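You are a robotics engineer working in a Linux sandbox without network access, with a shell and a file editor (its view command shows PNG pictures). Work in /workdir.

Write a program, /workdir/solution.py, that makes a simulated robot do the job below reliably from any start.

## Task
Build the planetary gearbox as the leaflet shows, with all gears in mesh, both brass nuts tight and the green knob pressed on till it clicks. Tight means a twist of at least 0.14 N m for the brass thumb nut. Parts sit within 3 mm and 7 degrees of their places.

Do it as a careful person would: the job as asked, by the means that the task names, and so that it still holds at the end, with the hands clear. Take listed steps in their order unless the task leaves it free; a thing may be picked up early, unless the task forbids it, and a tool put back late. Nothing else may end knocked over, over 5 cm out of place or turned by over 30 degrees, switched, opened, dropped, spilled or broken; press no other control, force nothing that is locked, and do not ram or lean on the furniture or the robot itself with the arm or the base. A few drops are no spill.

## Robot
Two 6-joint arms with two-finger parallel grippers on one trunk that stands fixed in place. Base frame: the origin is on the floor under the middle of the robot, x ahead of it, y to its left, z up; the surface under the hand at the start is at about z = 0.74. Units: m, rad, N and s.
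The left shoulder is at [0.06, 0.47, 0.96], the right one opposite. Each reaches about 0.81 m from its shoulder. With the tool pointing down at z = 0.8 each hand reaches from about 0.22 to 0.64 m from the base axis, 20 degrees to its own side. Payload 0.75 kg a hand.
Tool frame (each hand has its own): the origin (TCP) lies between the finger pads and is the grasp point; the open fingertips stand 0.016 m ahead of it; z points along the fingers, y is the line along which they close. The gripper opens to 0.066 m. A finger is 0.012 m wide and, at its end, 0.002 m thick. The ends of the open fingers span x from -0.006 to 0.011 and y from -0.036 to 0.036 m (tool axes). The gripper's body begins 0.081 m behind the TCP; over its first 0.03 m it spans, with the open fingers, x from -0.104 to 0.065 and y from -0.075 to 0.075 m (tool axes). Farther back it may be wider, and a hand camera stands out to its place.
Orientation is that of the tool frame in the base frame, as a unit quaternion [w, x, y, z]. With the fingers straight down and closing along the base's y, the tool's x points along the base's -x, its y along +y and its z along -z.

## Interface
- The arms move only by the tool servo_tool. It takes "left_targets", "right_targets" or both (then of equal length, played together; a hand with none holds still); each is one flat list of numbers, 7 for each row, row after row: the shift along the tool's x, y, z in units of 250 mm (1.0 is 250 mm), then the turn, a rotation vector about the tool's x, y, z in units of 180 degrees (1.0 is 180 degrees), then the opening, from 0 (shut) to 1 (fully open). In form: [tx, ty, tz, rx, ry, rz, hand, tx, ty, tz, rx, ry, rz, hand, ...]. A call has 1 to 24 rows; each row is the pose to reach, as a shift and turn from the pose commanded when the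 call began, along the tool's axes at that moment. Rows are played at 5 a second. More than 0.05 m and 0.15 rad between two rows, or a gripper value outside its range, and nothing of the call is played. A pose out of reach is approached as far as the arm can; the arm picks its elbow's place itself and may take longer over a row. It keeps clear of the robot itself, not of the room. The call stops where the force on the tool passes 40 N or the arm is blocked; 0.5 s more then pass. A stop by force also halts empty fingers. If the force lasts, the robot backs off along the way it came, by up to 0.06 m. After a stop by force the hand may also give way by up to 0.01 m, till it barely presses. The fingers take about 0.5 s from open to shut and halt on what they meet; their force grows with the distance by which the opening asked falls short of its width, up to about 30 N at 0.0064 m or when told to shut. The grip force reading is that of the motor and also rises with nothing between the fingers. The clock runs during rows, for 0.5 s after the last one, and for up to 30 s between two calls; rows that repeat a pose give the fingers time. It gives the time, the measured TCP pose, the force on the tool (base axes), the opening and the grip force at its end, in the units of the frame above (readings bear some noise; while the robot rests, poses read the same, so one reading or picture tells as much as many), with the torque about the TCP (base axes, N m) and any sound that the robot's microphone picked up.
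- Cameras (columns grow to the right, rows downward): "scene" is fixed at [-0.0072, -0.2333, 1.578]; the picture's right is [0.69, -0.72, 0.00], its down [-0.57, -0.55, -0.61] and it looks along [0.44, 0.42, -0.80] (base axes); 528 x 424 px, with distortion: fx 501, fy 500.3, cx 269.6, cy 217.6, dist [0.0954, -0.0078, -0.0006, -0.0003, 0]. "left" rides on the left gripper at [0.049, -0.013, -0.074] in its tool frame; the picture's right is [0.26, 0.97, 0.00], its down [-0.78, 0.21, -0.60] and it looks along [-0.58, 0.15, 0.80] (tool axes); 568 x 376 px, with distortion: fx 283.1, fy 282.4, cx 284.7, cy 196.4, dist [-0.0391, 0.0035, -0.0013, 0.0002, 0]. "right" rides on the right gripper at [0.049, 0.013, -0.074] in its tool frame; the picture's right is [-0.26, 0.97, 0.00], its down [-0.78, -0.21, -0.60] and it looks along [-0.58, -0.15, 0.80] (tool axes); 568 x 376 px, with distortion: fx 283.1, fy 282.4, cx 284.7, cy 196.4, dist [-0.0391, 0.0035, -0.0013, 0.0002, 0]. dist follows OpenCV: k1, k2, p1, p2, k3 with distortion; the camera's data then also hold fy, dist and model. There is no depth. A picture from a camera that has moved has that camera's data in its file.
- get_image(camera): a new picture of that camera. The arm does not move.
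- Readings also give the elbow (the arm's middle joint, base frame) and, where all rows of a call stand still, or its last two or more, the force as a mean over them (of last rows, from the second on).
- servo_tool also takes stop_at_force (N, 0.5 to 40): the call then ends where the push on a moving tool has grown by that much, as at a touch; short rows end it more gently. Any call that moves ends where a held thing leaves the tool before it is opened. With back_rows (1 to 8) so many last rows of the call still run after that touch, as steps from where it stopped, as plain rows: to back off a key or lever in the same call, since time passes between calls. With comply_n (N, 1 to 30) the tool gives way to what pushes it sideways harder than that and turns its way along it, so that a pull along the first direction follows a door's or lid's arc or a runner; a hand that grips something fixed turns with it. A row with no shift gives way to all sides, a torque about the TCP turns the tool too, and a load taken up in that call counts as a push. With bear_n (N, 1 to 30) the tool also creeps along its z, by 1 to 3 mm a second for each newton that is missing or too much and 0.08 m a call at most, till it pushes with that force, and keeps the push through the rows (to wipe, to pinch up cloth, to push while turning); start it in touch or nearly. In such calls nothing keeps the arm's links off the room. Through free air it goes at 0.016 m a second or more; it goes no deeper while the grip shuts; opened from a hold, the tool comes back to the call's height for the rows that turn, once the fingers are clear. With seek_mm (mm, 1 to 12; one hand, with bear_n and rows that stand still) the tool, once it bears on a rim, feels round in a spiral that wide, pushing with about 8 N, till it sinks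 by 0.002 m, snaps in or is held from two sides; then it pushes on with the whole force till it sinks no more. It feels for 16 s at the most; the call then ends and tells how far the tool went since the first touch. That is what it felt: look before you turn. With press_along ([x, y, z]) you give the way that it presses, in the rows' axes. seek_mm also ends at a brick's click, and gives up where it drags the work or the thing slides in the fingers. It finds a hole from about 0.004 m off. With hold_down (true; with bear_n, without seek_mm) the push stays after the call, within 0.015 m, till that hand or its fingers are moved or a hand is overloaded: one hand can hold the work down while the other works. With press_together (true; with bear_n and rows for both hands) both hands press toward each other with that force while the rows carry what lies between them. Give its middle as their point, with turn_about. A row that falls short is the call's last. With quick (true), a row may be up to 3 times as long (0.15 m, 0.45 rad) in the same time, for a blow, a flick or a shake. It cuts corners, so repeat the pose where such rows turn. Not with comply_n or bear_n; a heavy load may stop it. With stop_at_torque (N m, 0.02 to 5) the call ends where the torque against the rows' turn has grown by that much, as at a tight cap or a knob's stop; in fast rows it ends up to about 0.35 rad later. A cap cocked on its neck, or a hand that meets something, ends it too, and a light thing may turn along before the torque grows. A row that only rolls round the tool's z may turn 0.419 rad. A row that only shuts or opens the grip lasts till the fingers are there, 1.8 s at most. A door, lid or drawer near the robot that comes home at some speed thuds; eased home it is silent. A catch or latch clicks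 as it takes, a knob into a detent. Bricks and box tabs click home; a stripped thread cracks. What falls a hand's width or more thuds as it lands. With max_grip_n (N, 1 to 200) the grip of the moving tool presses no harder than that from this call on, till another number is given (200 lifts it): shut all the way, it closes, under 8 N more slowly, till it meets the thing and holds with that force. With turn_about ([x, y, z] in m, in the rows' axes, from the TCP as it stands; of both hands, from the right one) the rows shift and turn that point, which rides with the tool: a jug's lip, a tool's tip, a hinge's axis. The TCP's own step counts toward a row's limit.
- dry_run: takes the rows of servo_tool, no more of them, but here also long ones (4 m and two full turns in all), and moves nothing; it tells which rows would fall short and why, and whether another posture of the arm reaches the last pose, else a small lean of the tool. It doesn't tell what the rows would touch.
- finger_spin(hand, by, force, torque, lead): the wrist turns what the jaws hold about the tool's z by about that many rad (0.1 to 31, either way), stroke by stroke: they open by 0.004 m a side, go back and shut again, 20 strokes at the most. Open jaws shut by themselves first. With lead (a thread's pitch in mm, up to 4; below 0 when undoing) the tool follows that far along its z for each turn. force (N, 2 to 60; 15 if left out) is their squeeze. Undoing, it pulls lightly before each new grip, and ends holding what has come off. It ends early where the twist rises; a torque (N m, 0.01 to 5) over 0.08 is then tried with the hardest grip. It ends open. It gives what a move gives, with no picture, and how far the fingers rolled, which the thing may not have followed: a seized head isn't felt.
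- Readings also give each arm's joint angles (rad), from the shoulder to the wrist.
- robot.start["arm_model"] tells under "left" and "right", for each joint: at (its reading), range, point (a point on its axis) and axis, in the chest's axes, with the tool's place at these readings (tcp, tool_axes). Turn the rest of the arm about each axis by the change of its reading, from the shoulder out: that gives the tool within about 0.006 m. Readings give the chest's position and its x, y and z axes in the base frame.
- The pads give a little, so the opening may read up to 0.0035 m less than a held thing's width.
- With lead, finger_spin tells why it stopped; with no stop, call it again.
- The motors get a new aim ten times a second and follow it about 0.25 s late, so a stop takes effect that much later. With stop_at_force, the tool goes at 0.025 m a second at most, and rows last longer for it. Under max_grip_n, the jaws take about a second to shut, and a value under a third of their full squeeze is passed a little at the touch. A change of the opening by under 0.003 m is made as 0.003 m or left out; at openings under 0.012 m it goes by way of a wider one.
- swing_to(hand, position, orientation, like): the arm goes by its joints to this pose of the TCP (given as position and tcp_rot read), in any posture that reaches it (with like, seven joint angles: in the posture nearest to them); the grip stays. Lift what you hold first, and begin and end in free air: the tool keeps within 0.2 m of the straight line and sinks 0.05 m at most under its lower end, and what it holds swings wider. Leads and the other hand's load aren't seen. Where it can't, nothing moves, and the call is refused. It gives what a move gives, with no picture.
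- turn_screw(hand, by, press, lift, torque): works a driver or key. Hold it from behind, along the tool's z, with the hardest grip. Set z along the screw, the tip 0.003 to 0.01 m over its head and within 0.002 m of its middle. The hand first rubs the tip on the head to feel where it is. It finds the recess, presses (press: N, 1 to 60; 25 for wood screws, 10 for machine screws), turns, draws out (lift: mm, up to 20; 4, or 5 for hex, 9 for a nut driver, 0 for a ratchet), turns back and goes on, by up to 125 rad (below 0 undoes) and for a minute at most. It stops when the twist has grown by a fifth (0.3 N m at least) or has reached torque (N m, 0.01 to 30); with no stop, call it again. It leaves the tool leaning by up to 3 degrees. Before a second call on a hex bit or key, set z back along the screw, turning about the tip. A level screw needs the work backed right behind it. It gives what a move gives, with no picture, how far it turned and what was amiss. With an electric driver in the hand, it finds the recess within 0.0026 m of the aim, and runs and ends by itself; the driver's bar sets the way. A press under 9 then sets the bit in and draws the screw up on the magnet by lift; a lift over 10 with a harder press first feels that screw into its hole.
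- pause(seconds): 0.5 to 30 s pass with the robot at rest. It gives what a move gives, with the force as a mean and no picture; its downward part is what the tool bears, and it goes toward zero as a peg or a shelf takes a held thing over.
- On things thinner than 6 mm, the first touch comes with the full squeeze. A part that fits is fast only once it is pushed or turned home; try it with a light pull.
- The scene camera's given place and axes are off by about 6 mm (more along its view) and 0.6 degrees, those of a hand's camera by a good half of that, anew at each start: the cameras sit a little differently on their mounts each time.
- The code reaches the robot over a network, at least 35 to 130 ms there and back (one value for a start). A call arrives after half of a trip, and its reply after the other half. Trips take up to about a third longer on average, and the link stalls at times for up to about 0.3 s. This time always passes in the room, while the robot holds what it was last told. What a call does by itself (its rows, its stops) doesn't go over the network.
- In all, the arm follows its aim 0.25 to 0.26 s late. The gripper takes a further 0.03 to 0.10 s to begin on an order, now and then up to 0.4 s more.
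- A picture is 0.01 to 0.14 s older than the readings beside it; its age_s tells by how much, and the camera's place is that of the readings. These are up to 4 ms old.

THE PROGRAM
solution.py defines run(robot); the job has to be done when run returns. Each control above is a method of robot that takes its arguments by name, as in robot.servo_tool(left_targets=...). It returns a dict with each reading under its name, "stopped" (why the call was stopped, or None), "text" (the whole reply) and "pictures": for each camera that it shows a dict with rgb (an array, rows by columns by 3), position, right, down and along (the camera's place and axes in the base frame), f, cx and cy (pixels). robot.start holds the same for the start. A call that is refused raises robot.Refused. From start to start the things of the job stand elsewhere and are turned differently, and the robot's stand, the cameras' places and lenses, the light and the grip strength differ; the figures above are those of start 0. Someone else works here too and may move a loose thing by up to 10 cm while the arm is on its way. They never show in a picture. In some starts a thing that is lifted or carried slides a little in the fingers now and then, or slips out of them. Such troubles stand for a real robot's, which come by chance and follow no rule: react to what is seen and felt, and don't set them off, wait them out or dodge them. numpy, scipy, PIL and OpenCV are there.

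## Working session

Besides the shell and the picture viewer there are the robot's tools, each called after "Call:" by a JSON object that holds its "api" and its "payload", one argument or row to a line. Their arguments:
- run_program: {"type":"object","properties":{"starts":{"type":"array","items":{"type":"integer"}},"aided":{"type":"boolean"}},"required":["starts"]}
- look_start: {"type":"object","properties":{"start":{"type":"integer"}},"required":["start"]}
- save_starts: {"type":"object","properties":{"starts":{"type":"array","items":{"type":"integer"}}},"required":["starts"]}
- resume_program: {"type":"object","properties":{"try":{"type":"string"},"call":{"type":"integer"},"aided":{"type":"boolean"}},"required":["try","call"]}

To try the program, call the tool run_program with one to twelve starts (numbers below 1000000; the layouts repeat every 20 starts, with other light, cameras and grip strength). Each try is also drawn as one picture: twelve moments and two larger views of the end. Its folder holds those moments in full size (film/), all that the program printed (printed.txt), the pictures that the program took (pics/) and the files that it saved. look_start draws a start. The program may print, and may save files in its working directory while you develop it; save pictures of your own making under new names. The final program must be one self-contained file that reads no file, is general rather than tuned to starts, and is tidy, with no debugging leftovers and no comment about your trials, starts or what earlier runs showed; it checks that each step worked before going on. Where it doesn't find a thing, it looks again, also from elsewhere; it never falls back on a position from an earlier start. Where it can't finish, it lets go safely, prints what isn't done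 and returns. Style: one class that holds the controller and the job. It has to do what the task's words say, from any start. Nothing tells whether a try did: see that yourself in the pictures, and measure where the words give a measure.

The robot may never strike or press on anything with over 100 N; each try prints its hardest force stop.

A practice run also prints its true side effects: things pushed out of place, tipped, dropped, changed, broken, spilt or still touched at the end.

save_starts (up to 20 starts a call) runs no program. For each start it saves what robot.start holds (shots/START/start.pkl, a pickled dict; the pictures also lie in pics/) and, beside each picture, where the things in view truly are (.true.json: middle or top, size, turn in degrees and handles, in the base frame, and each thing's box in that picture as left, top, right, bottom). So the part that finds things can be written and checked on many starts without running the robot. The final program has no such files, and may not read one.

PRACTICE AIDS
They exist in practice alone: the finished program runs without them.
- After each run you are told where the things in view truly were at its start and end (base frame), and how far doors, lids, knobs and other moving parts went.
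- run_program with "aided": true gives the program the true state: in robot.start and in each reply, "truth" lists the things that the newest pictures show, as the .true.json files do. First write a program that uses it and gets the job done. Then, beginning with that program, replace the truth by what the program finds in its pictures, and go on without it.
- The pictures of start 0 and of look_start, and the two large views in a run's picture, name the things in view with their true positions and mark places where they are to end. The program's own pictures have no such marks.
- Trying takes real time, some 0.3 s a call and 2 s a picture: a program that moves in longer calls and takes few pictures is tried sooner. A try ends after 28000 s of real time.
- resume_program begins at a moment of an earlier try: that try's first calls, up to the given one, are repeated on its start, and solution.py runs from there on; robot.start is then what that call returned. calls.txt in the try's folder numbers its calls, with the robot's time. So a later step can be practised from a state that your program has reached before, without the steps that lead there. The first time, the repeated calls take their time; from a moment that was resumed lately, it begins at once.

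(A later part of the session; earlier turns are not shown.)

```bash
cd /workdir; cat src/e_search.py src/f_core.py src/g_move.py src/h_look.py
```

```text
# ---------------------------------------------------------------- searching

NEAR_EDGE = -212
PLAN = np.stack(np.meshgrid(np.arange(NEAR_EDGE, LEAFLET, 1.5), np.arange(-500, 501, 1.5)), -1)
# For each kind: the paint that gives it away, and the rings (height, inner and outer radius) it fills.
CUES = {"ring": ("odd", [(12, 46, 54)]), "cover": ("odd", [(9, 47, 54)]), "carrier": ("teal", [(12, 0, 24)]),
        "sun": ("yellow", [(16, 0, 17)]), "planet": ("orange", [(12, 0, 16)]), "knob": ("green", [(12, 0, 15)]),
        "nut": ("brass", [(10, 0, 10)]), "bearing": ("odd", [(8, 5, 12)]), "axle": ("gleam", [(24, 0, 4.5), (7, 0, 6)])}
# The turn about its own axis after which a kind looks the same; 0 for a round one.
PERIODS = {"bearing": 0, "carrier": 120 * DEG, "axle": 0, "planet": 30 * DEG, "ring": np.pi, "sun": 30 * DEG,
           "cover": np.pi, "nut": 0, "knob": 0}
TWO_FACED = ("bearing", "axle", "planet", "ring")


def grown(mask, radius):
    return widened(mask.astype(np.uint8), radius) > 0


def read_floor(view, board):
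    """Notes, at half size, where a picture shows the bare floor's place and how odd it looks there."""
    colours = view.image[::2, ::2] / view.gain
    uv = 2 * np.stack(np.meshgrid(*map(np.arange, colours.shape[1::-1])), -1)
    directions = rays(view, uv.reshape(-1, 2))
    depth, owner, paint, light = (a.reshape(uv.shape[:2]) for a in cast(view, directions, [board]))
    x = view.pose[0, 3] + depth * directions[:, 0].reshape(depth.shape)
    ratio, bare = np.log(colours + 8), np.zeros(depth.shape, bool)
    for name in ("table", "wood"):
        region = ~grown((paint != list(PAINTS).index(name)) | (light < 0.9) | (x < NEAR_EDGE) | (x > LEAFLET), 1)
        if region.sum() > 200:
            ratio[region] -= np.median(ratio[region], 0)
            bare |= region
    view.hues, view.open = hue(colours), ~grown(owner == -2, 2) & (x < LEAFLET + 8)
    view.brackets = grown(paint == list(PAINTS).index("orange"), 2)
    view.bare = bare & view.open & ~grown(np.linalg.norm(view.hues, axis=2) > 0.14, 3)
    ratio[~view.bare] = 0
    ratio -= (cv2.medianBlur(np.clip(128 + 200 * ratio, 0, 255).astype(np.uint8), 41) - 128.0) / 200
    tint = np.linalg.norm(ratio - ratio.mean(2, keepdims=True), axis=2)
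    bright = ratio.mean(2)
    view.odd = {"odd": np.clip((np.abs(bright) + 2 * tint - 0.07) / 0.22, 0, 1),
                "gleam": np.clip((np.maximum(bright, -0.15 * bright) + 2 * tint - 0.07) / 0.22, 0, 1)}


def likeness(view, paint, others):
    """How much each pixel looks like an unknown part of this paint, and which pixels can tell."""
    taken = np.zeros(view.bare.shape, bool)
    for body in others:
        if paint in view.odd or np.linalg.norm(hue(COLOURS[body.shape.paints.max()]) - hue(np.array(PAINTS[paint]))) < 0.1:
            points = carry(inv(view.pose) @ body.pose, body.shape.cloud)
            uv = project(view, points)
            u, v = (uv[inside(view, uv, 1) & (points[:, 2] > 15)] / 2 + 0.5).astype(int).T
            taken[v, u] = True
    free = ~grown(taken, 2)
    if paint in view.odd:
        return view.odd[paint] * free, view.bare
    wanted = hue(np.array(PAINTS[paint], float))
    along = view.hues @ unit(wanted)
    across = np.linalg.norm(view.hues - along[..., None] * unit(wanted), axis=2)
    like = np.clip(along / np.linalg.norm(wanted) / 0.3 - 1.3, 0, 1) * np.clip(4 - 10 * across / np.maximum(along, 0.01), 0, 1)
    return like * free * ~view.brackets, view.open


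def clues(kind, views, others, ground):
    """The likeliest places for a part of this kind: (strength, x, y, number of the cue)."""
    paint, rings = CUES[kind]
    likes = [np.dstack([like * valid, valid]).astype(np.float32)
             for like, valid in (likeness(view, paint, others) for view in views)]
    floor = np.minimum(widened(ground, 0 if kind == "axle" else 6).take(ground_cell(PLAN)), 0)
    found = []
    for number, (height, inner, outer) in enumerate(rings):
        points, total = np.dstack([PLAN, floor + height]), 0
        for view, like in zip(views, likes):
            local = carry(inv(view.pose), points).astype(np.float32)
            uv = project(view, local)
            weight = inside(view, uv) * (local[..., 2] > 15) * np.minimum(250 / np.linalg.norm(local, axis=2), 1.3) ** 4
            total = total + sample(like, uv / 2) * weight[..., None]
        line = 1.5 * np.arange(-int(outer / 1.5) - 7, int(outer / 1.5) + 8)
        r = np.hypot(*np.meshgrid(line, line))
        means = []
        for mask in ((r >= inner) & (r <= outer), (r > outer + 3) & (r < outer + 9)):
            sums = cv2.filter2D(total, -1, mask / mask.sum())
            means.append(sums[..., 0] / (sums[..., 1] + 0.15))
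        cue = (means[0] - (0.2 if paint in PAINTS else 0.7) * means[1]).astype(np.float32)
        peaks = (cue >= widened(cue, int(min(outer, 20) / 1.5) + 3)) & (cue > 0.08)
        found += [(cue[i, j], *PLAN[i, j], number) for i, j in zip(*np.nonzero(peaks))]
    return sorted(found, reverse=True)


def attitudes(kind, cue):
    """The turns in which a part may lie, in two groups, the usual ones first."""
    period = PERIODS[kind]
    spins = np.arange(0, period - 0.01, (10 if kind == "ring" else 15) * DEG) if period else [0]

    def tipped(tilts, count, spins):
        return [turn(z=a) @ turn(y=t * DEG) @ turn(z=s - a) for t in tilts for s in spins
                for a in np.arange(count if t % 180 else 1) * 2 * np.pi / count]

    if kind == "axle":
        return ([np.eye(4)], []) if cue == 0 else ([turn(z=a) @ turn(y=-90 * DEG) for a in np.arange(0, 180, 22.5) * DEG], [])
    if kind in ("ring", "cover"):
        return tipped([0], 1, spins), tipped([180] * (kind == "cover"), 1, spins) + tipped([18], 4, spins[::2])
    if kind == "carrier":
        return tipped([0], 1, spins), tipped([25], 6, spins[::2]) + tipped([180], 1, spins)
    odd = {"sun": [30, 65, 90, 117], "nut": [28, 55, 90, 140], "knob": [28, 55, 90, 150]}.get(kind, [28, 55, 90])
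    return tipped([0] if kind in TWO_FACED + ("sun",) else [0, 180], 1, spins), tipped(odd, 8, spins[:1])


def hold_on(shape, where, height):
    """How far a shape at this pose floats above the terrain."""
    return float(clearance(where, shape.cloud, height))


def judge(sets):
    """How well the pictures bear a fit out: the share of its edges that they show, less for few edges."""
    counts = np.array([len(e.uv) for e in sets])
    return float(np.dot([agreement(e) for e in sets], counts) / (counts.sum() + 15))


def shape_at(shapes, kind, where):
    return shapes["streak" if kind == "axle" and abs(where[2, 2]) < 0.4 else kind]


def best_pose(kind, shapes, clue, views, scene, height):
    """Tries a part's attitudes at a clue; returns the best fit's score and pose."""
    _, x, y, cue = clue
    shape = shapes[kind]
    spot = np.array([x, y, height.take(ground_cell(np.array([x, y]))) + 8])
    probes = spot + np.c_[disc(min(shape.hi[0], 45)), np.zeros(len(disc(min(shape.hi[0], 45))))]
    shown = [(inside(v, pixels_of(v, probes)) & np.isinf(finger_depth(v, unit(probes - v.pose[:3, 3])))).mean()
             * min(1.0, 230 / np.linalg.norm(spot - v.pose[:3, 3])) ** 1.5 for v in views]
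    views = [views[k] for k in np.argsort(shown)[::-1][:4] if shown[k] > 0.15]
    scene = [body for body in scene if body.kind == "board" or np.linalg.norm(body.pose[:2, 3] - spot[:2]) < 140]
    body, trials = Record(kind=kind, shape=shape), []

    def attempt(where, views, reaches, turning):
        body.pose, body.shape = where, shape_at(shapes, kind, where)
        spread = np.diag([4, 4, 3, turning, turning, 0.25 if PERIODS[kind] else 0]) ** 2
        if kind == "axle":
            spread = np.diag([4, 4, 0.5, 0.02, 0.02, 0] if cue == 0 else [0.5, 4, 4, 0.3, 0.02, 0]) ** 2
        sets = fit(views, [body], scene + [body], [body], spread, reaches, 110)[2]
        afloat = max(0.0, abs(hold_on(shape, body.pose, height)) - 1.5)
        return judge(sets) / (1 + (afloat / 5) ** 2) * (1 + 0.04 * body.pose[2, 2]), body.pose

    for group in attitudes(kind, cue):
        for attitude in group:
            where = shift(x, y) @ attitude @ shift(z=-shape.middle[2] * (0.75 if kind == "sun" else 1))
            where = lifted(where, -hold_on(shape, where, height))
            trials.append(attempt(where, views[:2], (8, 4), 0.25))
        trials.sort(key=lambda trial: -trial[0])
        best = max((attempt(where, views, (4, 2.5), 0.1) for _, where in trials[:3]), key=lambda trial: trial[0])
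        if best[0] > 0.6:
            break
    return best


# ---------------------------------------------------------------- the controller and the job

KIT = ("bearing", "carrier", "axle", "axle", "axle", "planet", "planet", "planet",
       "ring", "sun", "cover", "nut", "nut", "knob")
ARM_DOUBT = np.r_[10, 10, 6, 0.015, 0.008, 0.008, 0.04, 0.04, 0.04, [0.6] * 3, [0.006] * 3, np.zeros(6)]
PLAY_DOUBT = np.array([0.45, 0.45, 0.45, 0.002, 0.002, 0.002])


class GearboxBuilder:
    """Finds the parts of the kit and puts them together, checking each step by sight.

    One Kalman filter holds the errors of both arms (the shoulder's place, the joints' zeros,
    the hand's seat, the play of the moment) and of each part's pose, in the hand or on the table.
    """

    def __init__(self, robot):
        self.robot = robot
        self.board = Record(kind="board", shape=make_shape(board_layers(), 0.5, 1.5), pose=np.eye(4))
        self.ground = bare_ground(self.board.shape)
        self.shapes = {kind: make_shape(layers) for kind, layers in
                       dict(part_layers(), housing=housing_layers()).items()}
        for shape in self.shapes.values():
            shape.cloud = surface_points(shape)
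            shape.sparse = thinned(shape.cloud, 3)
        self.shapes["streak"].cloud = self.shapes["axle"].cloud
        self.arms = [Record(name=name, side=side, origin=np.array([60, side * 470, 960]), slot=21 * k,
                            shoulder=np.eye(4), zeros=np.zeros(6), seat=np.eye(4), play=np.zeros(6),
                            q=None, aim=None, bias=np.zeros((2, 6)), order=WIDE, held=None, parked=False)
                     for k, (name, side) in enumerate((("left", 1), ("right", -1)))]
        self.housing, *self.parts = (
            Record(kind=kind, shape=self.shapes[kind], slot=42 + 6 * k, pose=None, arm=None, grip=None,
                   home=None) for k, kind in enumerate(("housing",) + KIT))
        self.spread = np.diag(np.r_[ARM_DOUBT, ARM_DOUBT, np.zeros(6 * len(KIT) + 6)] ** 2)
        self.put(self.housing, np.eye(4), (1, 1, 0.05, 0.001, 0.001, 0.015))
        self.note(robot.start)

    # ------------------------------------------------------------ what is known

    def note(self, reply):
        """Takes in the readings of a reply."""
        for arm in self.arms:
            w, x, y, z = reply[arm.name + "_tcp_rot"]
            place = 1000 * np.array(reply[arm.name + "_position"]) - arm.origin
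            tool = pose(Rotation.from_quat([x, y, z, w]).as_matrix(), place)
            moved = np.full(6, 1e3) if arm.q is None else gap(forward(arm.q), tool)
            kept = 0.93 * np.exp(-np.linalg.norm(moved[:3]) / 120 - np.linalg.norm(moved[3:]) / 0.5)
            play = slice(arm.slot + 15, arm.slot + 21)
            self.spread[play] *= kept
            self.spread[:, play] *= kept
            self.spread[play, play] += np.diag(PLAY_DOUBT ** 2) * (1 - kept * kept)
            arm.q, arm.play = backward(tool), kept * arm.play
            arm.opening = 1000 * reply[arm.name + "_width"]
            if arm.held:
                arm.held.pose = self.hand(arm) @ arm.held.grip
        return reply

    def hand(self, arm, q=None):
        """The true pose of a hand at its present joint readings, or at these."""
        return arm.shoulder @ forward((arm.q if q is None else q) + arm.zeros) @ TIP @ arm.seat @ step(arm.play)

    def joints(self, arm, hand):
        """The joint readings that put a hand at these poses."""
        return backward(inv(arm.shoulder) @ hand @ inv(TIP @ arm.seat @ step(arm.play))) - arm.zeros

    def hand_slopes(self, arm):
        slopes = np.zeros((6, len(self.spread)))
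        slopes[:, arm.slot:arm.slot + 21] = np.c_[np.r_[self.hand(arm)[:3, :3].T, np.zeros((3, 3))],
                                                  jacobian(arm.q + arm.zeros), np.eye(6), np.eye(6)]
        return slopes

    def own_slopes(self, part):
        return np.eye(6, len(self.spread), part.slot)

    def part_slopes(self, part):
        slopes = self.own_slopes(part)
        return slopes + adjoint(part.grip) @ self.hand_slopes(part.arm) if part.arm else slopes

    def doubt(self, slopes):
        return np.sqrt(np.abs(np.diag(slopes @ self.spread @ slopes.T)))

    def absorb(self, slopes, pull, info):
        """Updates the filter with a pull on the quantities that the slopes stand for."""
        gain = self.spread @ slopes.T
        change = gain @ pull
        self.spread -= gain @ np.linalg.solve(np.eye(len(pull)) + info @ slopes @ gain, info) @ gain.T
        self.spread = (self.spread + self.spread.T) / 2
        for arm in self.arms:
            own = change[arm.slot:arm.slot + 21]
            arm.shoulder = shift(*own[:3]) @ arm.shoulder
            arm.zeros, arm.seat, arm.play = arm.zeros + own[3:9], arm.seat @ step(own[9:15]), arm.play + own[15:]
        for part in self.known():
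            own = step(change[part.slot:part.slot + 6])
            if part.arm:
                part.grip = part.grip @ own
            part.pose = self.hand(part.arm) @ part.grip if part.arm else part.pose @ own

    def learn(self, slopes, off, sigma):
        """Updates the filter with a direct measurement."""
        info = np.diag(np.broadcast_to(sigma, len(off)).astype(float) ** -2)
        self.absorb(slopes, np.linalg.solve(np.eye(len(off)) + info @ slopes @ self.spread @ slopes.T,
                                            info @ off), info)

    def loosen(self, part, sigma, frame=None):
        """Adds doubt about a part's pose, along its own axes or those of another frame."""
        own = slice(part.slot, part.slot + 6)
        into = np.eye(6) if frame is None else adjoint(inv(frame) @ part.pose)
        self.spread[own, own] += into @ np.diag(np.square(sigma)) @ into.T

    def put(self, part, where, sigma):
        """Gives a part a new pose and forgets its old one."""
        own = slice(part.slot, part.slot + 6)
        self.spread[own], self.spread[:, own], part.pose = 0, 0, where
        part.shape = shape_at(self.shapes, part.kind, where)
        self.loosen(part, sigma)

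    def known(self):
        return [part for part in [self.housing] + self.parts if part.pose is not None]

    def terrain(self, without=None):
        """The heights of all that lies on the table."""
        height = self.ground.copy()
        for part in self.known():
            if not part.arm and part is not without:
                points = carry(part.pose, part.shape.cloud)
                np.maximum.at(height.reshape(-1), ground_cell(points), points[:, 2])
        return height

    # ------------------------------------------------------------ moving

    def send(self, arm, aims, orders, **options):
        """Plays joint aims and openings as rows of the servo tool; tells why it stopped, if it did."""
        rows, last = [], forward(arm.aim)
        for aim, order in zip(aims, orders):
            rows += [(tool, order) for tool in straight(last, forward(aim), 47, 0.128)]
            last = rows[-1][0]
        while rows:
            chunk, rows, origin = rows[:24], rows[24:], forward(arm.aim)
            flat = np.ravel([np.r_[gap(origin, tool) / np.repeat([250, np.pi], 3), order / WIDE]
                             for tool, order in chunk])
            reply = self.note(self.robot.servo_tool(**{arm.name + "_targets": flat.tolist()}, **options))
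            arm.aim, arm.order, arm.parked = backward(chunk[-1][0]), chunk[-1][1], False
            #~ if reply["stopped"] or "reach" in reply["text"]: say("STOP", arm.name, reply["stopped"], reply["text"][:200])
            if reply["stopped"]:
                arm.aim = arm.q.copy()
                return reply["stopped"]
        return None

    def drive(self, arm, path, opening=None, push=None, free=True, **options):
        """Follows a path of joint readings, leading each joint by the slack that its friction takes.

        The push is a force and a torque in the hand's axes that is added to every aim. A move
        through free air teaches the slack.
        """
        aims, q, lead = [], arm.q, arm.aim - arm.q
        extra = 0 if push is None else jacobian(arm.q).T @ push / STIFFNESS
        for target in path:
            low, high = slack(target) + arm.bias
            before = lead
            lead = np.clip(np.clip(lead, low, high) + (target - q) * (high - low) / 0.0016, low, high)
            if np.abs(lead - before).max() > 0.02 and np.abs(target - q).max() > 0.006:
                aims.append(q + lead + extra)
            aims.append(target + lead + extra)
            q = target
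        stopped = self.send(arm, aims, [arm.order if opening is None else opening] * len(aims), **options)
        if free and not stopped:
            short = np.clip(q - arm.q, -0.02, 0.02)
            common = 0.5 * np.where(np.abs(short) > 0.008, short, 0)
            arm.bias += 0.35 * short * [lead <= low, lead >= high] + common
            narrow = np.maximum(0.003 - np.diff(slack(q) + arm.bias, axis=0), 0)
            arm.bias += narrow * [[-0.5], [0.5]]
        return stopped

    def glide(self, arm, target, stride=12.0, opening=None, **options):
        """Moves the hand straight to a pose."""
        path = self.joints(arm, straight(self.hand(arm), target, stride))
        return self.drive(arm, [*path, path[-1]], opening, **options)

    def settle(self, arm, target, sideways=0.6, upright=1.2, tries=6):
        """Creeps to a pose until the readings show it there."""
        for _ in range(tries):
            hand = self.hand(arm)
            off = hand[:3, 3] - target[:3, 3]
            #~ TRACE.append(("settle", arm.name, _, off, gap(hand, target)[3:], arm.bias.copy(), arm.q.copy()))
            if (np.hypot(*off[:2]) < sideways and abs(off[2]) < upright
                    and np.linalg.norm(gap(hand, target)[3:]) < 0.02 + 0.01 * sideways):
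                return True
            if self.glide(arm, target):
                break
        return False

    def travel(self, arm, target, opening=None, margin=14.0):
        """Takes the hand to a pose, rising over all that is in the way."""
        for other in self.arms:
            if other is not arm and not other.parked:
                self.park(other)
        start, end = arm.q, self.joints(arm, target)
        fine = np.linspace(start, end, 200)
        hands = self.hand(arm, fine)
        way = np.r_[0, np.cumsum(np.maximum(
            np.linalg.norm(np.diff(hands[:, :3, 3], axis=0), axis=1) / 42,
            np.linalg.norm(np.diff(hands[:, :3, :3], axis=0), axis=(1, 2)) / 0.165))]
        points = [skin[::3] if k == 0 else skin for o in {arm.opening, opening or arm.opening}
                  for k, skin in enumerate(hand_skin(o))]
        if arm.held:
            points.append(carry(arm.held.grip, arm.held.shape.sparse))
        need = margin - clearance(hands, np.vstack(points), widened(self.terrain(), 10))
        rise = max(0.0, need.max())
        across = lifted(hands[np.searchsorted(way, np.linspace(0, way[-1], int(way[-1]) + 2)).clip(0, 199)], rise)
        up = self.joints(arm, straight(hands[0], across[0], 20)) if rise > 2 else []
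        down = self.joints(arm, straight(across[-1], target, 20)) if rise > 2 else []
        across = self.joints(arm, across)
        if len(up) and need[0] > 0 and opening is not None and abs(opening - arm.order) > 1:
            stopped = self.drive(arm, up)
            return stopped or self.drive(arm, [*across, across[-1], *down, end], opening)
        return self.drive(arm, [*up, *across, across[-1], *down, end], opening)

    def parking(self, arm):
        return shift(230, 10 * arm.side, 70) @ DOWN

    def park(self, arm):
        """Takes an arm out of the way, to its own side."""
        for other in self.arms:
            other.parked, other.was_parked = True, other.parked
        self.travel(arm, arm.shoulder @ self.parking(arm) @ TIP, None if arm.held else WIDE)
        for other in self.arms:
            other.parked = other is arm or other.was_parked

    def swing(self, arm, tool):
        """Goes by the joints to a pose from the shoulder, which also makes the aim known."""
        x, y, z, w = Rotation.from_matrix(tool[:3, :3]).as_quat()
        self.note(self.robot.swing_to(hand=arm.name, position=((tool[:3, 3] + arm.origin) / 1000).tolist(),
                                      orientation=[w, x, y, z]))
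        arm.aim = backward(tool)

    def set_opening(self, arm, opening, rows=3, **options):
        return self.send(arm, [arm.aim] * rows, [opening] * rows, **options)

    # ------------------------------------------------------------ looking

    def picture(self, arm):
        view = make_view(self.robot.get_image(camera=arm.name)["pictures"][arm.name])
        view.arm, view.opening, view.gain = arm, arm.opening, arm.gain
        view.pose = self.hand(arm) @ arm.mount
        view.fingers = finger_planes(arm.mount, arm.opening)
        #~ VIEWS.append(view)
        return view

    def scene(self):
        return [self.board] + self.known()

    def in_sight(self, view, body, farthest=420):
        points = carry(inv(view.pose) @ body.pose, body.shape.sparse)
        return ((points[:, 2] > 20) & (points[:, 2] < farthest) & inside(view, project(view, points))).mean() > 0.1

    def match(self, view):
        """Fits the camera and the known parts to a picture; notes how well each part agrees."""
        arm = view.arm
        bodies = [part for part in self.known() if self.in_sight(view, part)]
        scene, scores = self.scene(), {}
        for _ in range(2):
            slopes = np.vstack([adjoint(arm.mount) @ self.hand_slopes(arm)] + [self.part_slopes(b) for b in bodies])
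            spread = slopes @ self.spread @ slopes.T
            free, view.pose = [view] + bodies, self.hand(arm) @ arm.mount
            before = [thing.pose for thing in free]
            blur = max([np.sqrt(np.trace(spread[:3, :3])) / 150 + np.sqrt(np.trace(spread[3:6, 3:6]))]
                       + [np.sqrt(np.trace(spread[k:k + 3, k:k + 3])) / np.linalg.norm(b.pose[:3, 3] - view.pose[:3, 3])
                          for k, b in zip(range(6, 999, 6), bodies)]) * view.focal[0]
            reaches = (12, 6, 3) if blur > 4 else (6, 3)
            pull, info, sets = fit([view], [self.board] + bodies, scene, free, spread, reaches)
            scores.update({id(e.body): (agreement(e), len(e.uv)) for e in sets})
            for thing, where in zip(free, before):
                thing.pose = where
            good = [b for b in bodies if scores.get(id(b), (1, 0))[0] > 0.17]
            if len(good) == len(bodies):
                break
            bodies = good
        self.absorb(slopes, pull, info)
        view.pose, view.sets, view.scores = self.hand(arm) @ arm.mount, sets, scores
        return view

    def look(self, arm):
        return self.match(self.picture(arm))

    def balance(self, view):
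        """Takes the camera's colour cast from the bare board."""
        uv = np.stack(np.meshgrid(*(np.arange(10, n, 16) for n in view.size)), -1).reshape(-1, 2)
        _, _, paint, light = cast(view, rays(view, uv), self.scene())
        bare = (paint == list(PAINTS).index("wood")) & (light > 0.9)
        if bare.sum() > 30:
            view.gain = np.median(view.image[uv[bare, 1], uv[bare, 0]], 0) / PAINTS["wood"]

    def find_board(self):
        """Finds the board roughly in the fixed camera's picture, which sets the work frame."""
        view = make_view(self.robot.get_image(camera="scene")["pictures"]["scene"])
        in_base, middle = view.pose, shift(500, 50, 752)
        view.pose, scene = inv(middle) @ in_base, self.scene()
        sets = [expected_edges(view, body, scene, 200) for body in scene]
        offsets = np.stack(np.meshgrid(np.arange(-180, 181, 3), np.arange(-210, 211, 3), [0]), -1).reshape(-1, 3)
        view.pose = shift(*-offsets[sweep(sets, offsets, 1.2).argmax()]) @ view.pose
        self.balance(view)
        spread = np.diag([8, 8, 8, 0.015, 0.015, 0.015]) ** 2
        sets = fit([view], scene, scene, [view], spread, (5, 3))[2]
        found = in_base @ inv(view.pose)
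        middle = shift(*found[:2, 3], 752) @ turn(z=heading(found))
        for arm in self.arms:
            arm.shoulder = inv(middle) @ shift(*arm.origin)
        #~ say("board", middle[:3, 3], heading(found), found[2, 3], [round(agreement(e), 2) for e in sets]); view.sets = sets; VIEWS.append(view)
        return view

    def viewpoint(self, arm, point, distance, shun=()):
        """The handiest pose from which a hand's camera sees a point, and its cost.

        It keeps away from the directions to shun.
        """
        turns = (about(2, np.arange(0, 360, 10) * DEG)[:, None] @ DOWN
                 @ about(1, np.arange(-40, 41, 8) * DEG)).reshape(-1, 4, 4)
        spot = np.array([49 - 0.45 * distance, 0, 0.89 * distance - 90])
        hands = shift(*point) @ turns @ shift(*-spot)
        q = self.joints(arm, hands)
        sight = unit(point - (hands @ arm.mount)[:, :3, 3])
        cost = strain(q) + 3 * (1 + sight[:, 2]) + 0.12 * np.abs(q - arm.q).max(1)
        for direction in shun:
            cost += 1.5 * np.exp(-((sight - direction) ** 2).sum(1) / 0.12)
        k = np.flatnonzero(np.isfinite(cost))
        cost[k] += np.clip(12 - clearance(hands[k], np.vstack(hand_skin(WIDE)), widened(self.terrain(), 10)), 0, 99)
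        return hands[cost.argmin()], cost.min()

    def calibrate(self, arm):
        """Finds the camera's place in the hand from the fingers, and the arm's from the board."""
        given = make_view(self.robot.start["pictures"][arm.name]).pose
        start = self.robot.start
        w, x, y, z = start[arm.name + "_tcp_rot"]
        tool = pose(Rotation.from_quat([x, y, z, w]).as_matrix(), 1000 * np.array(start[arm.name + "_position"]))
        arm.mount, arm.gain = inv(tool @ TIP) @ given, np.ones(3)
        self.travel(arm, self.viewpoint(arm, (0, 40 * arm.side, 0), 270)[0], 22)
        views = []
        for opening in (22, 36, 50, WIDE):
            self.set_opening(arm, opening)
            views.append(self.picture(arm))
        arm.mount = fit_mount(views, arm.mount)
        view = views[-1]
        view.fingers = finger_planes(arm.mount, view.opening)
        guess, scene, trials = self.hand(arm) @ arm.mount, self.scene(), []
        view.pose = guess
        self.balance(view)
        for roll in (-5, -2, 2, 5):
            view.pose = guess @ turn(z=roll * DEG)
            slide = best_slide([expected_edges(view, body, scene, 200) for body in scene], 60, 3)
            view.pose = view.pose @ turn(slide[1] / view.focal[1], -slide[0] / view.focal[0])
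            for reaches, most in (((12, 6), 6), ((4,), 4)):
                sets = fit([view], scene, scene, [view], np.diag([most] * 3 + [most / 150] * 3) ** 2, reaches, 200)[2]
            trials.append((sum(agreement(e) * len(e.uv) for e in sets), view.pose))
        view.pose = max(trials, key=lambda trial: trial[0])[1]
        self.balance(view)
        arm.gain = view.gain
        for _ in range(2):
            self.learn(adjoint(arm.mount) @ self.hand_slopes(arm), gap(self.hand(arm) @ arm.mount, view.pose),
                       np.repeat([3, 0.015], 3))
        #~ say("calib", arm.name, [round(t[0]) for t in trials], gap(guess, view.pose) * [1, 1, 1, 57, 57, 57], arm.mount[:3, 3], arm.gain)
        return self.match(view)

    def survey(self, arm, distance=235):
        """Pictures of an arm's own half of the table, from above."""
        views = []
        for x, y in ((-130, 30), (-130, 180), (-130, 330), (10, 340), (10, 190), (-50, 260), (-50, 110)):
            self.travel(arm, self.viewpoint(arm, (x, y * arm.side, 0), distance)[0], WIDE)
            views.append(self.look(arm))
        return views
```

```bash
cd /workdir; for f in build.py hooks.py replay.py e_survey.py mkviews.py t16.py core.py plot.py; do echo "#### $f"; cat dev/$f; done; ls runs; ls runs/010_start100 | head; ls runs/010_start100/pics | head -50
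```

```text
#### build.py
"""build.py final | build.py dev EXPERIMENT.py [snapshot.pkl]"""
import sys,glob,re,base64
src=''.join(open(f).read() for f in sorted(glob.glob('/workdir/src/[a-z]_*.py')))
if sys.argv[1]=='final':
    out=re.sub(r'(?m)^ *#~ .*\n','',src)
else:
    out=re.sub(r'(?m)^( *)#~ ',r'\1',src)+'\n\n'+open('/workdir/dev/hooks.py').read()+'\n'+open(sys.argv[2]).read()
    if len(sys.argv)>3: out+='\nSNAP=%r\n'%base64.b64encode(open(sys.argv[3],'rb').read())
open('/workdir/solution.py','w').write(out); compile(out,'solution.py','exec'); print(len(out.splitlines()),'lines')
#### hooks.py
import pickle,time,traceback,base64,copy
np.set_printoptions(precision=2,suppress=True,linewidth=200)
TRACE=[];VIEWS=[];SAID=[];SNAP=None;SNAPS=[];OFFLINE=False
def say(*a):
    line=f'[{len(TAPE.log)}] '+' '.join('%.2f'%x if isinstance(x,float) else str(x) for x in a); SAID.append(line)
    if OFFLINE: print(line)
def strip(r):
    r=dict(r); r['pictures']={c:{k:v for k,v in p.items() if k!='rgb'} for c,p in r.get('pictures',{}).items()}; return r
class Tape:
    def __init__(s,robot): s.r=robot; s.start=robot.start; s.Refused=robot.Refused; s.log=[]; s.truth=robot.start.get('truth')
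    def __getattr__(s,name):
        def call(**k):
            try: r=getattr(s.r,name)(**k)
            except s.Refused as e:
                s.log.append((name,k,str(e))); say('REFUSED',name,str(e)[:300]); raise
            s.log.append((name,k,strip(r)))
            if r.get('truth'): s.truth=r['truth']
            return r
        return call
def snapshot(b,tag):
    d=dict(spread=b.spread.copy(),arms=[{k:copy.deepcopy(v) for k,v in vars(a).items() if k!='held'} for a in b.arms],
           parts=[{k:(v.name if k=='arm' and v else copy.deepcopy(v)) for k,v in vars(p).items() if k!='shape'} for p in [b.housing]+b.parts])
    SNAPS.append((len(TAPE.log),tag,d))
def restore(b,d):
    b.spread=d['spread'].copy()
    for a,x in zip(b.arms,d['arms']): vars(a).update(copy.deepcopy(x)); a.held=None
    for p,x in zip([b.housing]+b.parts,d['parts']):
        vars(p).update(copy.deepcopy(x))
        if p.arm: p.arm=[a for a in b.arms if a.name==p.arm][0]; p.arm.held=p
def run(robot):
    global TAPE,B
    TAPE=Tape(robot); t=time.process_time()
    try:
        B=GearboxBuilder(TAPE)
        if SNAP: restore(B,pickle.loads(base64.b64decode(SNAP)))
        experiment(B)
    except Exception: 
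        say(traceback.format_exc()); print(traceback.format_exc()[-600:])
    print('calls',len(TAPE.log),'cpu',round(time.process_time()-t))
    if not OFFLINE:
        open('said.txt','w').write('\n'.join(SAID)+'\n')
        pickle.dump(dict(start=strip(robot.start),log=TAPE.log,trace=TRACE,snaps=SNAPS,snap=SNAP),open('tape.pkl','wb'))
#### replay.py
"""offline replay of a taped run with the current sources:  ns=replay(run, experiment file)"""
import sys,glob,re,pickle,os,json
sys.path.insert(0,'/workdir/dev')
import numpy as np,cv2
from plot import grid,plot
class End(BaseException): pass
class Player:
    class Refused(Exception): pass
    def __init__(s,run,stop=None):
        s.dir=glob.glob(f'/workdir/runs/{run}*')[0]; s.T=pickle.load(open(s.dir+'/tape.pkl','rb')); s.n=0; s.stop=stop; s.worst=0
        s.files=sorted(glob.glob(s.dir+'/pics/*.png'),key=lambda f:int(os.path.basename(f).split('_')[0])); s.start=s.T['start']
        first=min(int(os.path.basename(f).split('_')[0]) for f in s.files)
        for c,p in s.start['pictures'].items(): p['rgb']=np.zeros((376,568,3),np.uint8)
        s.pics=s.files[len(s.files)-sum(l[0]=='get_image' for l in s.T['log']):]; s.k=0
    def __getattr__(s,name):
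        def call(**k):
            if s.n>=len(s.T['log']) or s.n==s.stop: raise End('end of tape')
            n,k0,r=s.T['log'][s.n]
            if n!=name or (name=='get_image' and k!=k0): raise End(f'diverged at {s.n}: {name} for {n}')
            s.n+=1
            if isinstance(r,str): raise s.Refused(r)
            if name=='get_image':
                r=dict(r,pictures={k['camera']:dict(r['pictures'][k['camera']],rgb=cv2.imread(s.pics[s.k])[:,:,::-1])}); s.k+=1
            return r
        return call
def code(exp=None):
    src=''.join(open(f).read() for f in sorted(glob.glob('/workdir/src/[a-z]_*.py')))
    out=re.sub(r'(?m)^( *)#~ ',r'\1',src)+'\n\n'+open('/workdir/dev/hooks.py').read()+'\n'+(open('/workdir/dev/'+exp).read() if exp else '')
    open('/tmp/replayed.py','w').write(out); ns={}; exec(compile(out,'/tmp/replayed.py','exec'),ns); return ns
def replay(run,exp,stop=None,quiet=True,ns=None):
    ns=ns or code(exp); P=Player(run,stop); ns['OFFLINE']=True; ns['SNAP']=P.T.get('snap')
    for k in ('VIEWS','TRACE','SAID','SNAPS'): ns[k].clear()
    if quiet: ns['print']=lambda *a:None
    try: ns['run'](P)
    except End as e: print(e)
    ns['P']=P; return ns
#### e_survey.py
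def experiment(b):
    for arm in b.arms: b.swing(arm,b.parking(arm)); arm.parked=True
    b.find_board()
    for arm in b.arms:
        b.calibrate(arm)
        V=b.survey(arm); say(arm.name,[[round(agreement(e),2) for e in v.sets] for v in V])
        say(arm.zeros*1000,gap(np.eye(4),b.housing.pose))
    snapshot(b,'end')
#### mkviews.py
from replay import *
out={}
for d in sorted(glob.glob('/workdir/runs/010_*')):
    run=os.path.basename(d); ns=replay(run,'e_survey.py'); V=ns['VIEWS']; b=ns['B']; V=V[4:12]+V[15:23]
    truth={}
    for l in [ns['P'].start]+[l[2] for l in ns['P'].T['log']]:
        for t in l.get('truth') or []: truth[(t['name'],round(t['centre'][0],2),round(t['centre'][1],2))]=t
    T=[]
    for t in truth.values():
        if not any(u['name']==t['name'] and np.linalg.norm(np.subtract(u['centre'],t['centre']))<.004 for u in T): T.append(t)
    H=[t for t in T if 'housing' in t['name']][0]['centre']
    for t in T: t['at']=1000*(np.array(t['centre'])-[H[0],H[1],.752])
    out[run]=dict(views=[{k:(x.astype(np.float16) if k=='image' else x) for k,x in vars(v).items() if k not in('sets','arm','scores')} for v in V],truth=T,housing=b.housing.pose,snap=ns['SNAPS'][-1][2])
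    print(run,len(T),[round(float(np.mean([ns['agreement'](e) for e in v.sets])),2) for v in V][::3],[a.mount[:3,3].round(1) for a in b.arms])
pickle.dump(out,open('/workdir/dev/survey.pkl','wb'))
#### t16.py
from replay import *
import time
ns=code(); globals().update({k:v for k,v in ns.items() if k not in('run','print')})
D=pickle.load(open('dev/survey.pkl','rb'))
NAME={'bearing':'bearing','carrier':'carrier','axle':'axle','planet':'planet gear','ring':'ring','sun':'sun','cover':'cover','nut':'nut','knob':'knob'}
class R: start=pickle.load(open('runs/010_start100/tape.pkl','rb'))['start']
b=GearboxBuilder(R)
for run in sys.argv[1:]:
    d=D['010_start'+run]; V=[Record(**v) for v in d['views']]; restore(b,d['snap']); t0=time.time()
    for v in V: v.image=v.image.astype(np.float32); read_floor(v,b.board)
    print(run,'floor',round(time.time()-t0,1))
    for kind in CUES:
        t0=time.time(); C=clues(kind,V,b.known(),b.ground); t1=time.time(); P=[p for p in b.parts if p.kind==kind]; H=b.terrain()
        F=[best_pose(kind,b.shapes,c,V,b.scene(),H)+(c,) for c in C[:len(P)+(6 if kind=='axle' else 1)]]
        T=[t for t in d['truth'] if NAME[kind] in t['name']]; line=''; F.sort(key=lambda f:-f[0]); n=0
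        for k,(sc,w,c) in enumerate(F):
            m=carry(w,b.shapes[kind].middle); t=min(T,key=lambda t:np.linalg.norm(t['at']-m)); e=np.linalg.norm(t['at']-m)
            line+=f" [{c[0]:.2f} {sc:.2f}"+(f" e{e:.1f} t{tilt(w)/DEG:.0f}/{t['tilt']:.0f}"+(f" y{wrap(heading(w)/DEG-t['yaw']-90,PERIODS[kind]/DEG):.0f}]" if kind in('ring','cover','carrier') else ']') if e<(20 if kind=='carrier' else 8) else " x]")
            if k<len(P): b.put(P[k],w,np.ones(6))
        print(f' {kind[:4]}'+line,end='\n' if kind in('sun','nut','axle') else '')
#### core.py
import sys,glob,os,pickle,time
sys.path.insert(0,'/workdir/dev')
for _f in sorted(glob.glob('/workdir/src/[a-e]_*.py')): exec(compile(open(_f).read(),_f,'exec'))
from plot import grid,plot
np.set_printoptions(precision=2,suppress=True,linewidth=170)
def draw(view,sets,z=2,crop=None,flip=True,label=''):
    im=(255*np.clip(view.image[:,:,::-1]/255,0,1)**.7).astype(np.uint8)
    im=cv2.resize(im,None,fx=z,fy=z,interpolation=cv2.INTER_CUBIC)
    for e in sets:
        uv=project(view,carry(inv(view.pose)@e.body.pose,e.points))
        t=edge_misfit(e,1.0)[1] if hasattr(e,'found') else np.ones(len(uv))
        for p,w in zip(uv,t): cv2.circle(im,tuple(np.round(((p+.5)*z-.5)*16).astype(int)),12,(0,255,0) if w>.3 else (0,0,255),-1,cv2.LINE_AA,4)
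    if crop is not None:
        x0,y0,x1,y1=[int(max(0,c)*z) for c in crop]; im=im[y0:y1,x0:x1]
    if flip: im=im[::-1,::-1]
    im=np.ascontiguousarray(im); cv2.putText(im,label,(4,14),0,.45,(0,255,255)); return im
def tool_of(L,h):
    q=L[h+'_tcp_rot']; return pose(Rotation.from_quat([q[1],q[2],q[3],q[0]]).as_matrix(),1000*np.array(L[h+'_position']))
#### plot.py
import numpy as np,cv2
COL=[(200,0,0),(0,0,220),(0,150,0),(150,0,150),(0,150,200),(0,0,0)]
def plot(series,title='',w=520,h=300,line=False):
    im=np.full((h,w,3),255,np.uint8)
    X=np.concatenate([np.asarray(s[0],float) for s in series]);Y=np.concatenate([np.asarray(s[1],float) for s in series])
    x0,x1,y0,y1=X.min(),X.max()+1e-9,Y.min(),Y.max()+1e-9
    f=lambda x,y:(int(50+(x-x0)/(x1-x0)*(w-60)),int(h-25-(y-y0)/(y1-y0)*(h-45)))
    for t in np.linspace(0,1,5):
        y=y0+t*(y1-y0);x=x0+t*(x1-x0)
        cv2.line(im,f(x0,y),f(x1,y),(220,220,220));cv2.putText(im,'%.3g'%y,(2,f(x0,y)[1]+4),0,.38,(0,0,0))
        cv2.line(im,f(x,y0),f(x,y1),(220,220,220));cv2.putText(im,'%.4g'%x,(f(x,y0)[0]-22,h-8),0,.38,(0,0,0))
    for k,s in enumerate(series):
        P=[f(a,b) for a,b in zip(s[0],s[1])]
        for p in P: cv2.circle(im,p,2,COL[k%6],-1)
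        if line: cv2.polylines(im,[np.array(P)],False,COL[k%6])
    cv2.putText(im,title,(60,14),0,.45,(0,0,0)); return im
def grid(ims,n,path=None):
    h=max(i.shape[0] for i in ims);w=max(i.shape[1] for i in ims)
    ims=[cv2.copyMakeBorder(i,0,h-i.shape[0],0,w-i.shape[1],0) for i in ims]
    ims=ims+[np.zeros_like(ims[0])]*(-len(ims)%n)
    g=np.vstack([np.hstack(ims[i:i+n]) for i in range(0,len(ims),n)])
    if path: cv2.imwrite(path,g)
    return g
002_start4
003_start16
005_start1
005_start13
005_start16
005_start2
005_start9
006_start13
006_start2
006_start9
007_start0
007_start1
008_start9
009_start9
010_start100
010_start101
010_start102
010_start103
010_start104
010_start105
010_start106
010_start107
010_start108
010_start109
calls.txt
film
film.png
pics
printed.txt
said.txt
solution.py
tape.pkl
000_left.json
000_left.png
000_right.json
000_right.png
000_scene.json
000_scene.png
003_scene.json
003_scene.png
007_left.json
007_left.png
009_left.json
009_left.png
011_left.json
011_left.png
014_left.json
014_left.png
016_left.json
016_left.png
019_left.json
019_left.png
021_left.json
021_left.png
023_left.json
023_left.png
026_left.json
026_left.png
028_left.json
028_left.png
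030_left.json
030_left.png
037_right.json
037_right.png
040_right.json
040_right.png
042_right.json
042_right.png
044_right.json
044_right.png
047_right.json
047_right.png
049_right.json
049_right.png
051_right.json
051_right.png
054_right.json
054_right.png
056_right.json
056_right.png
058_right.json
058_right.png
```

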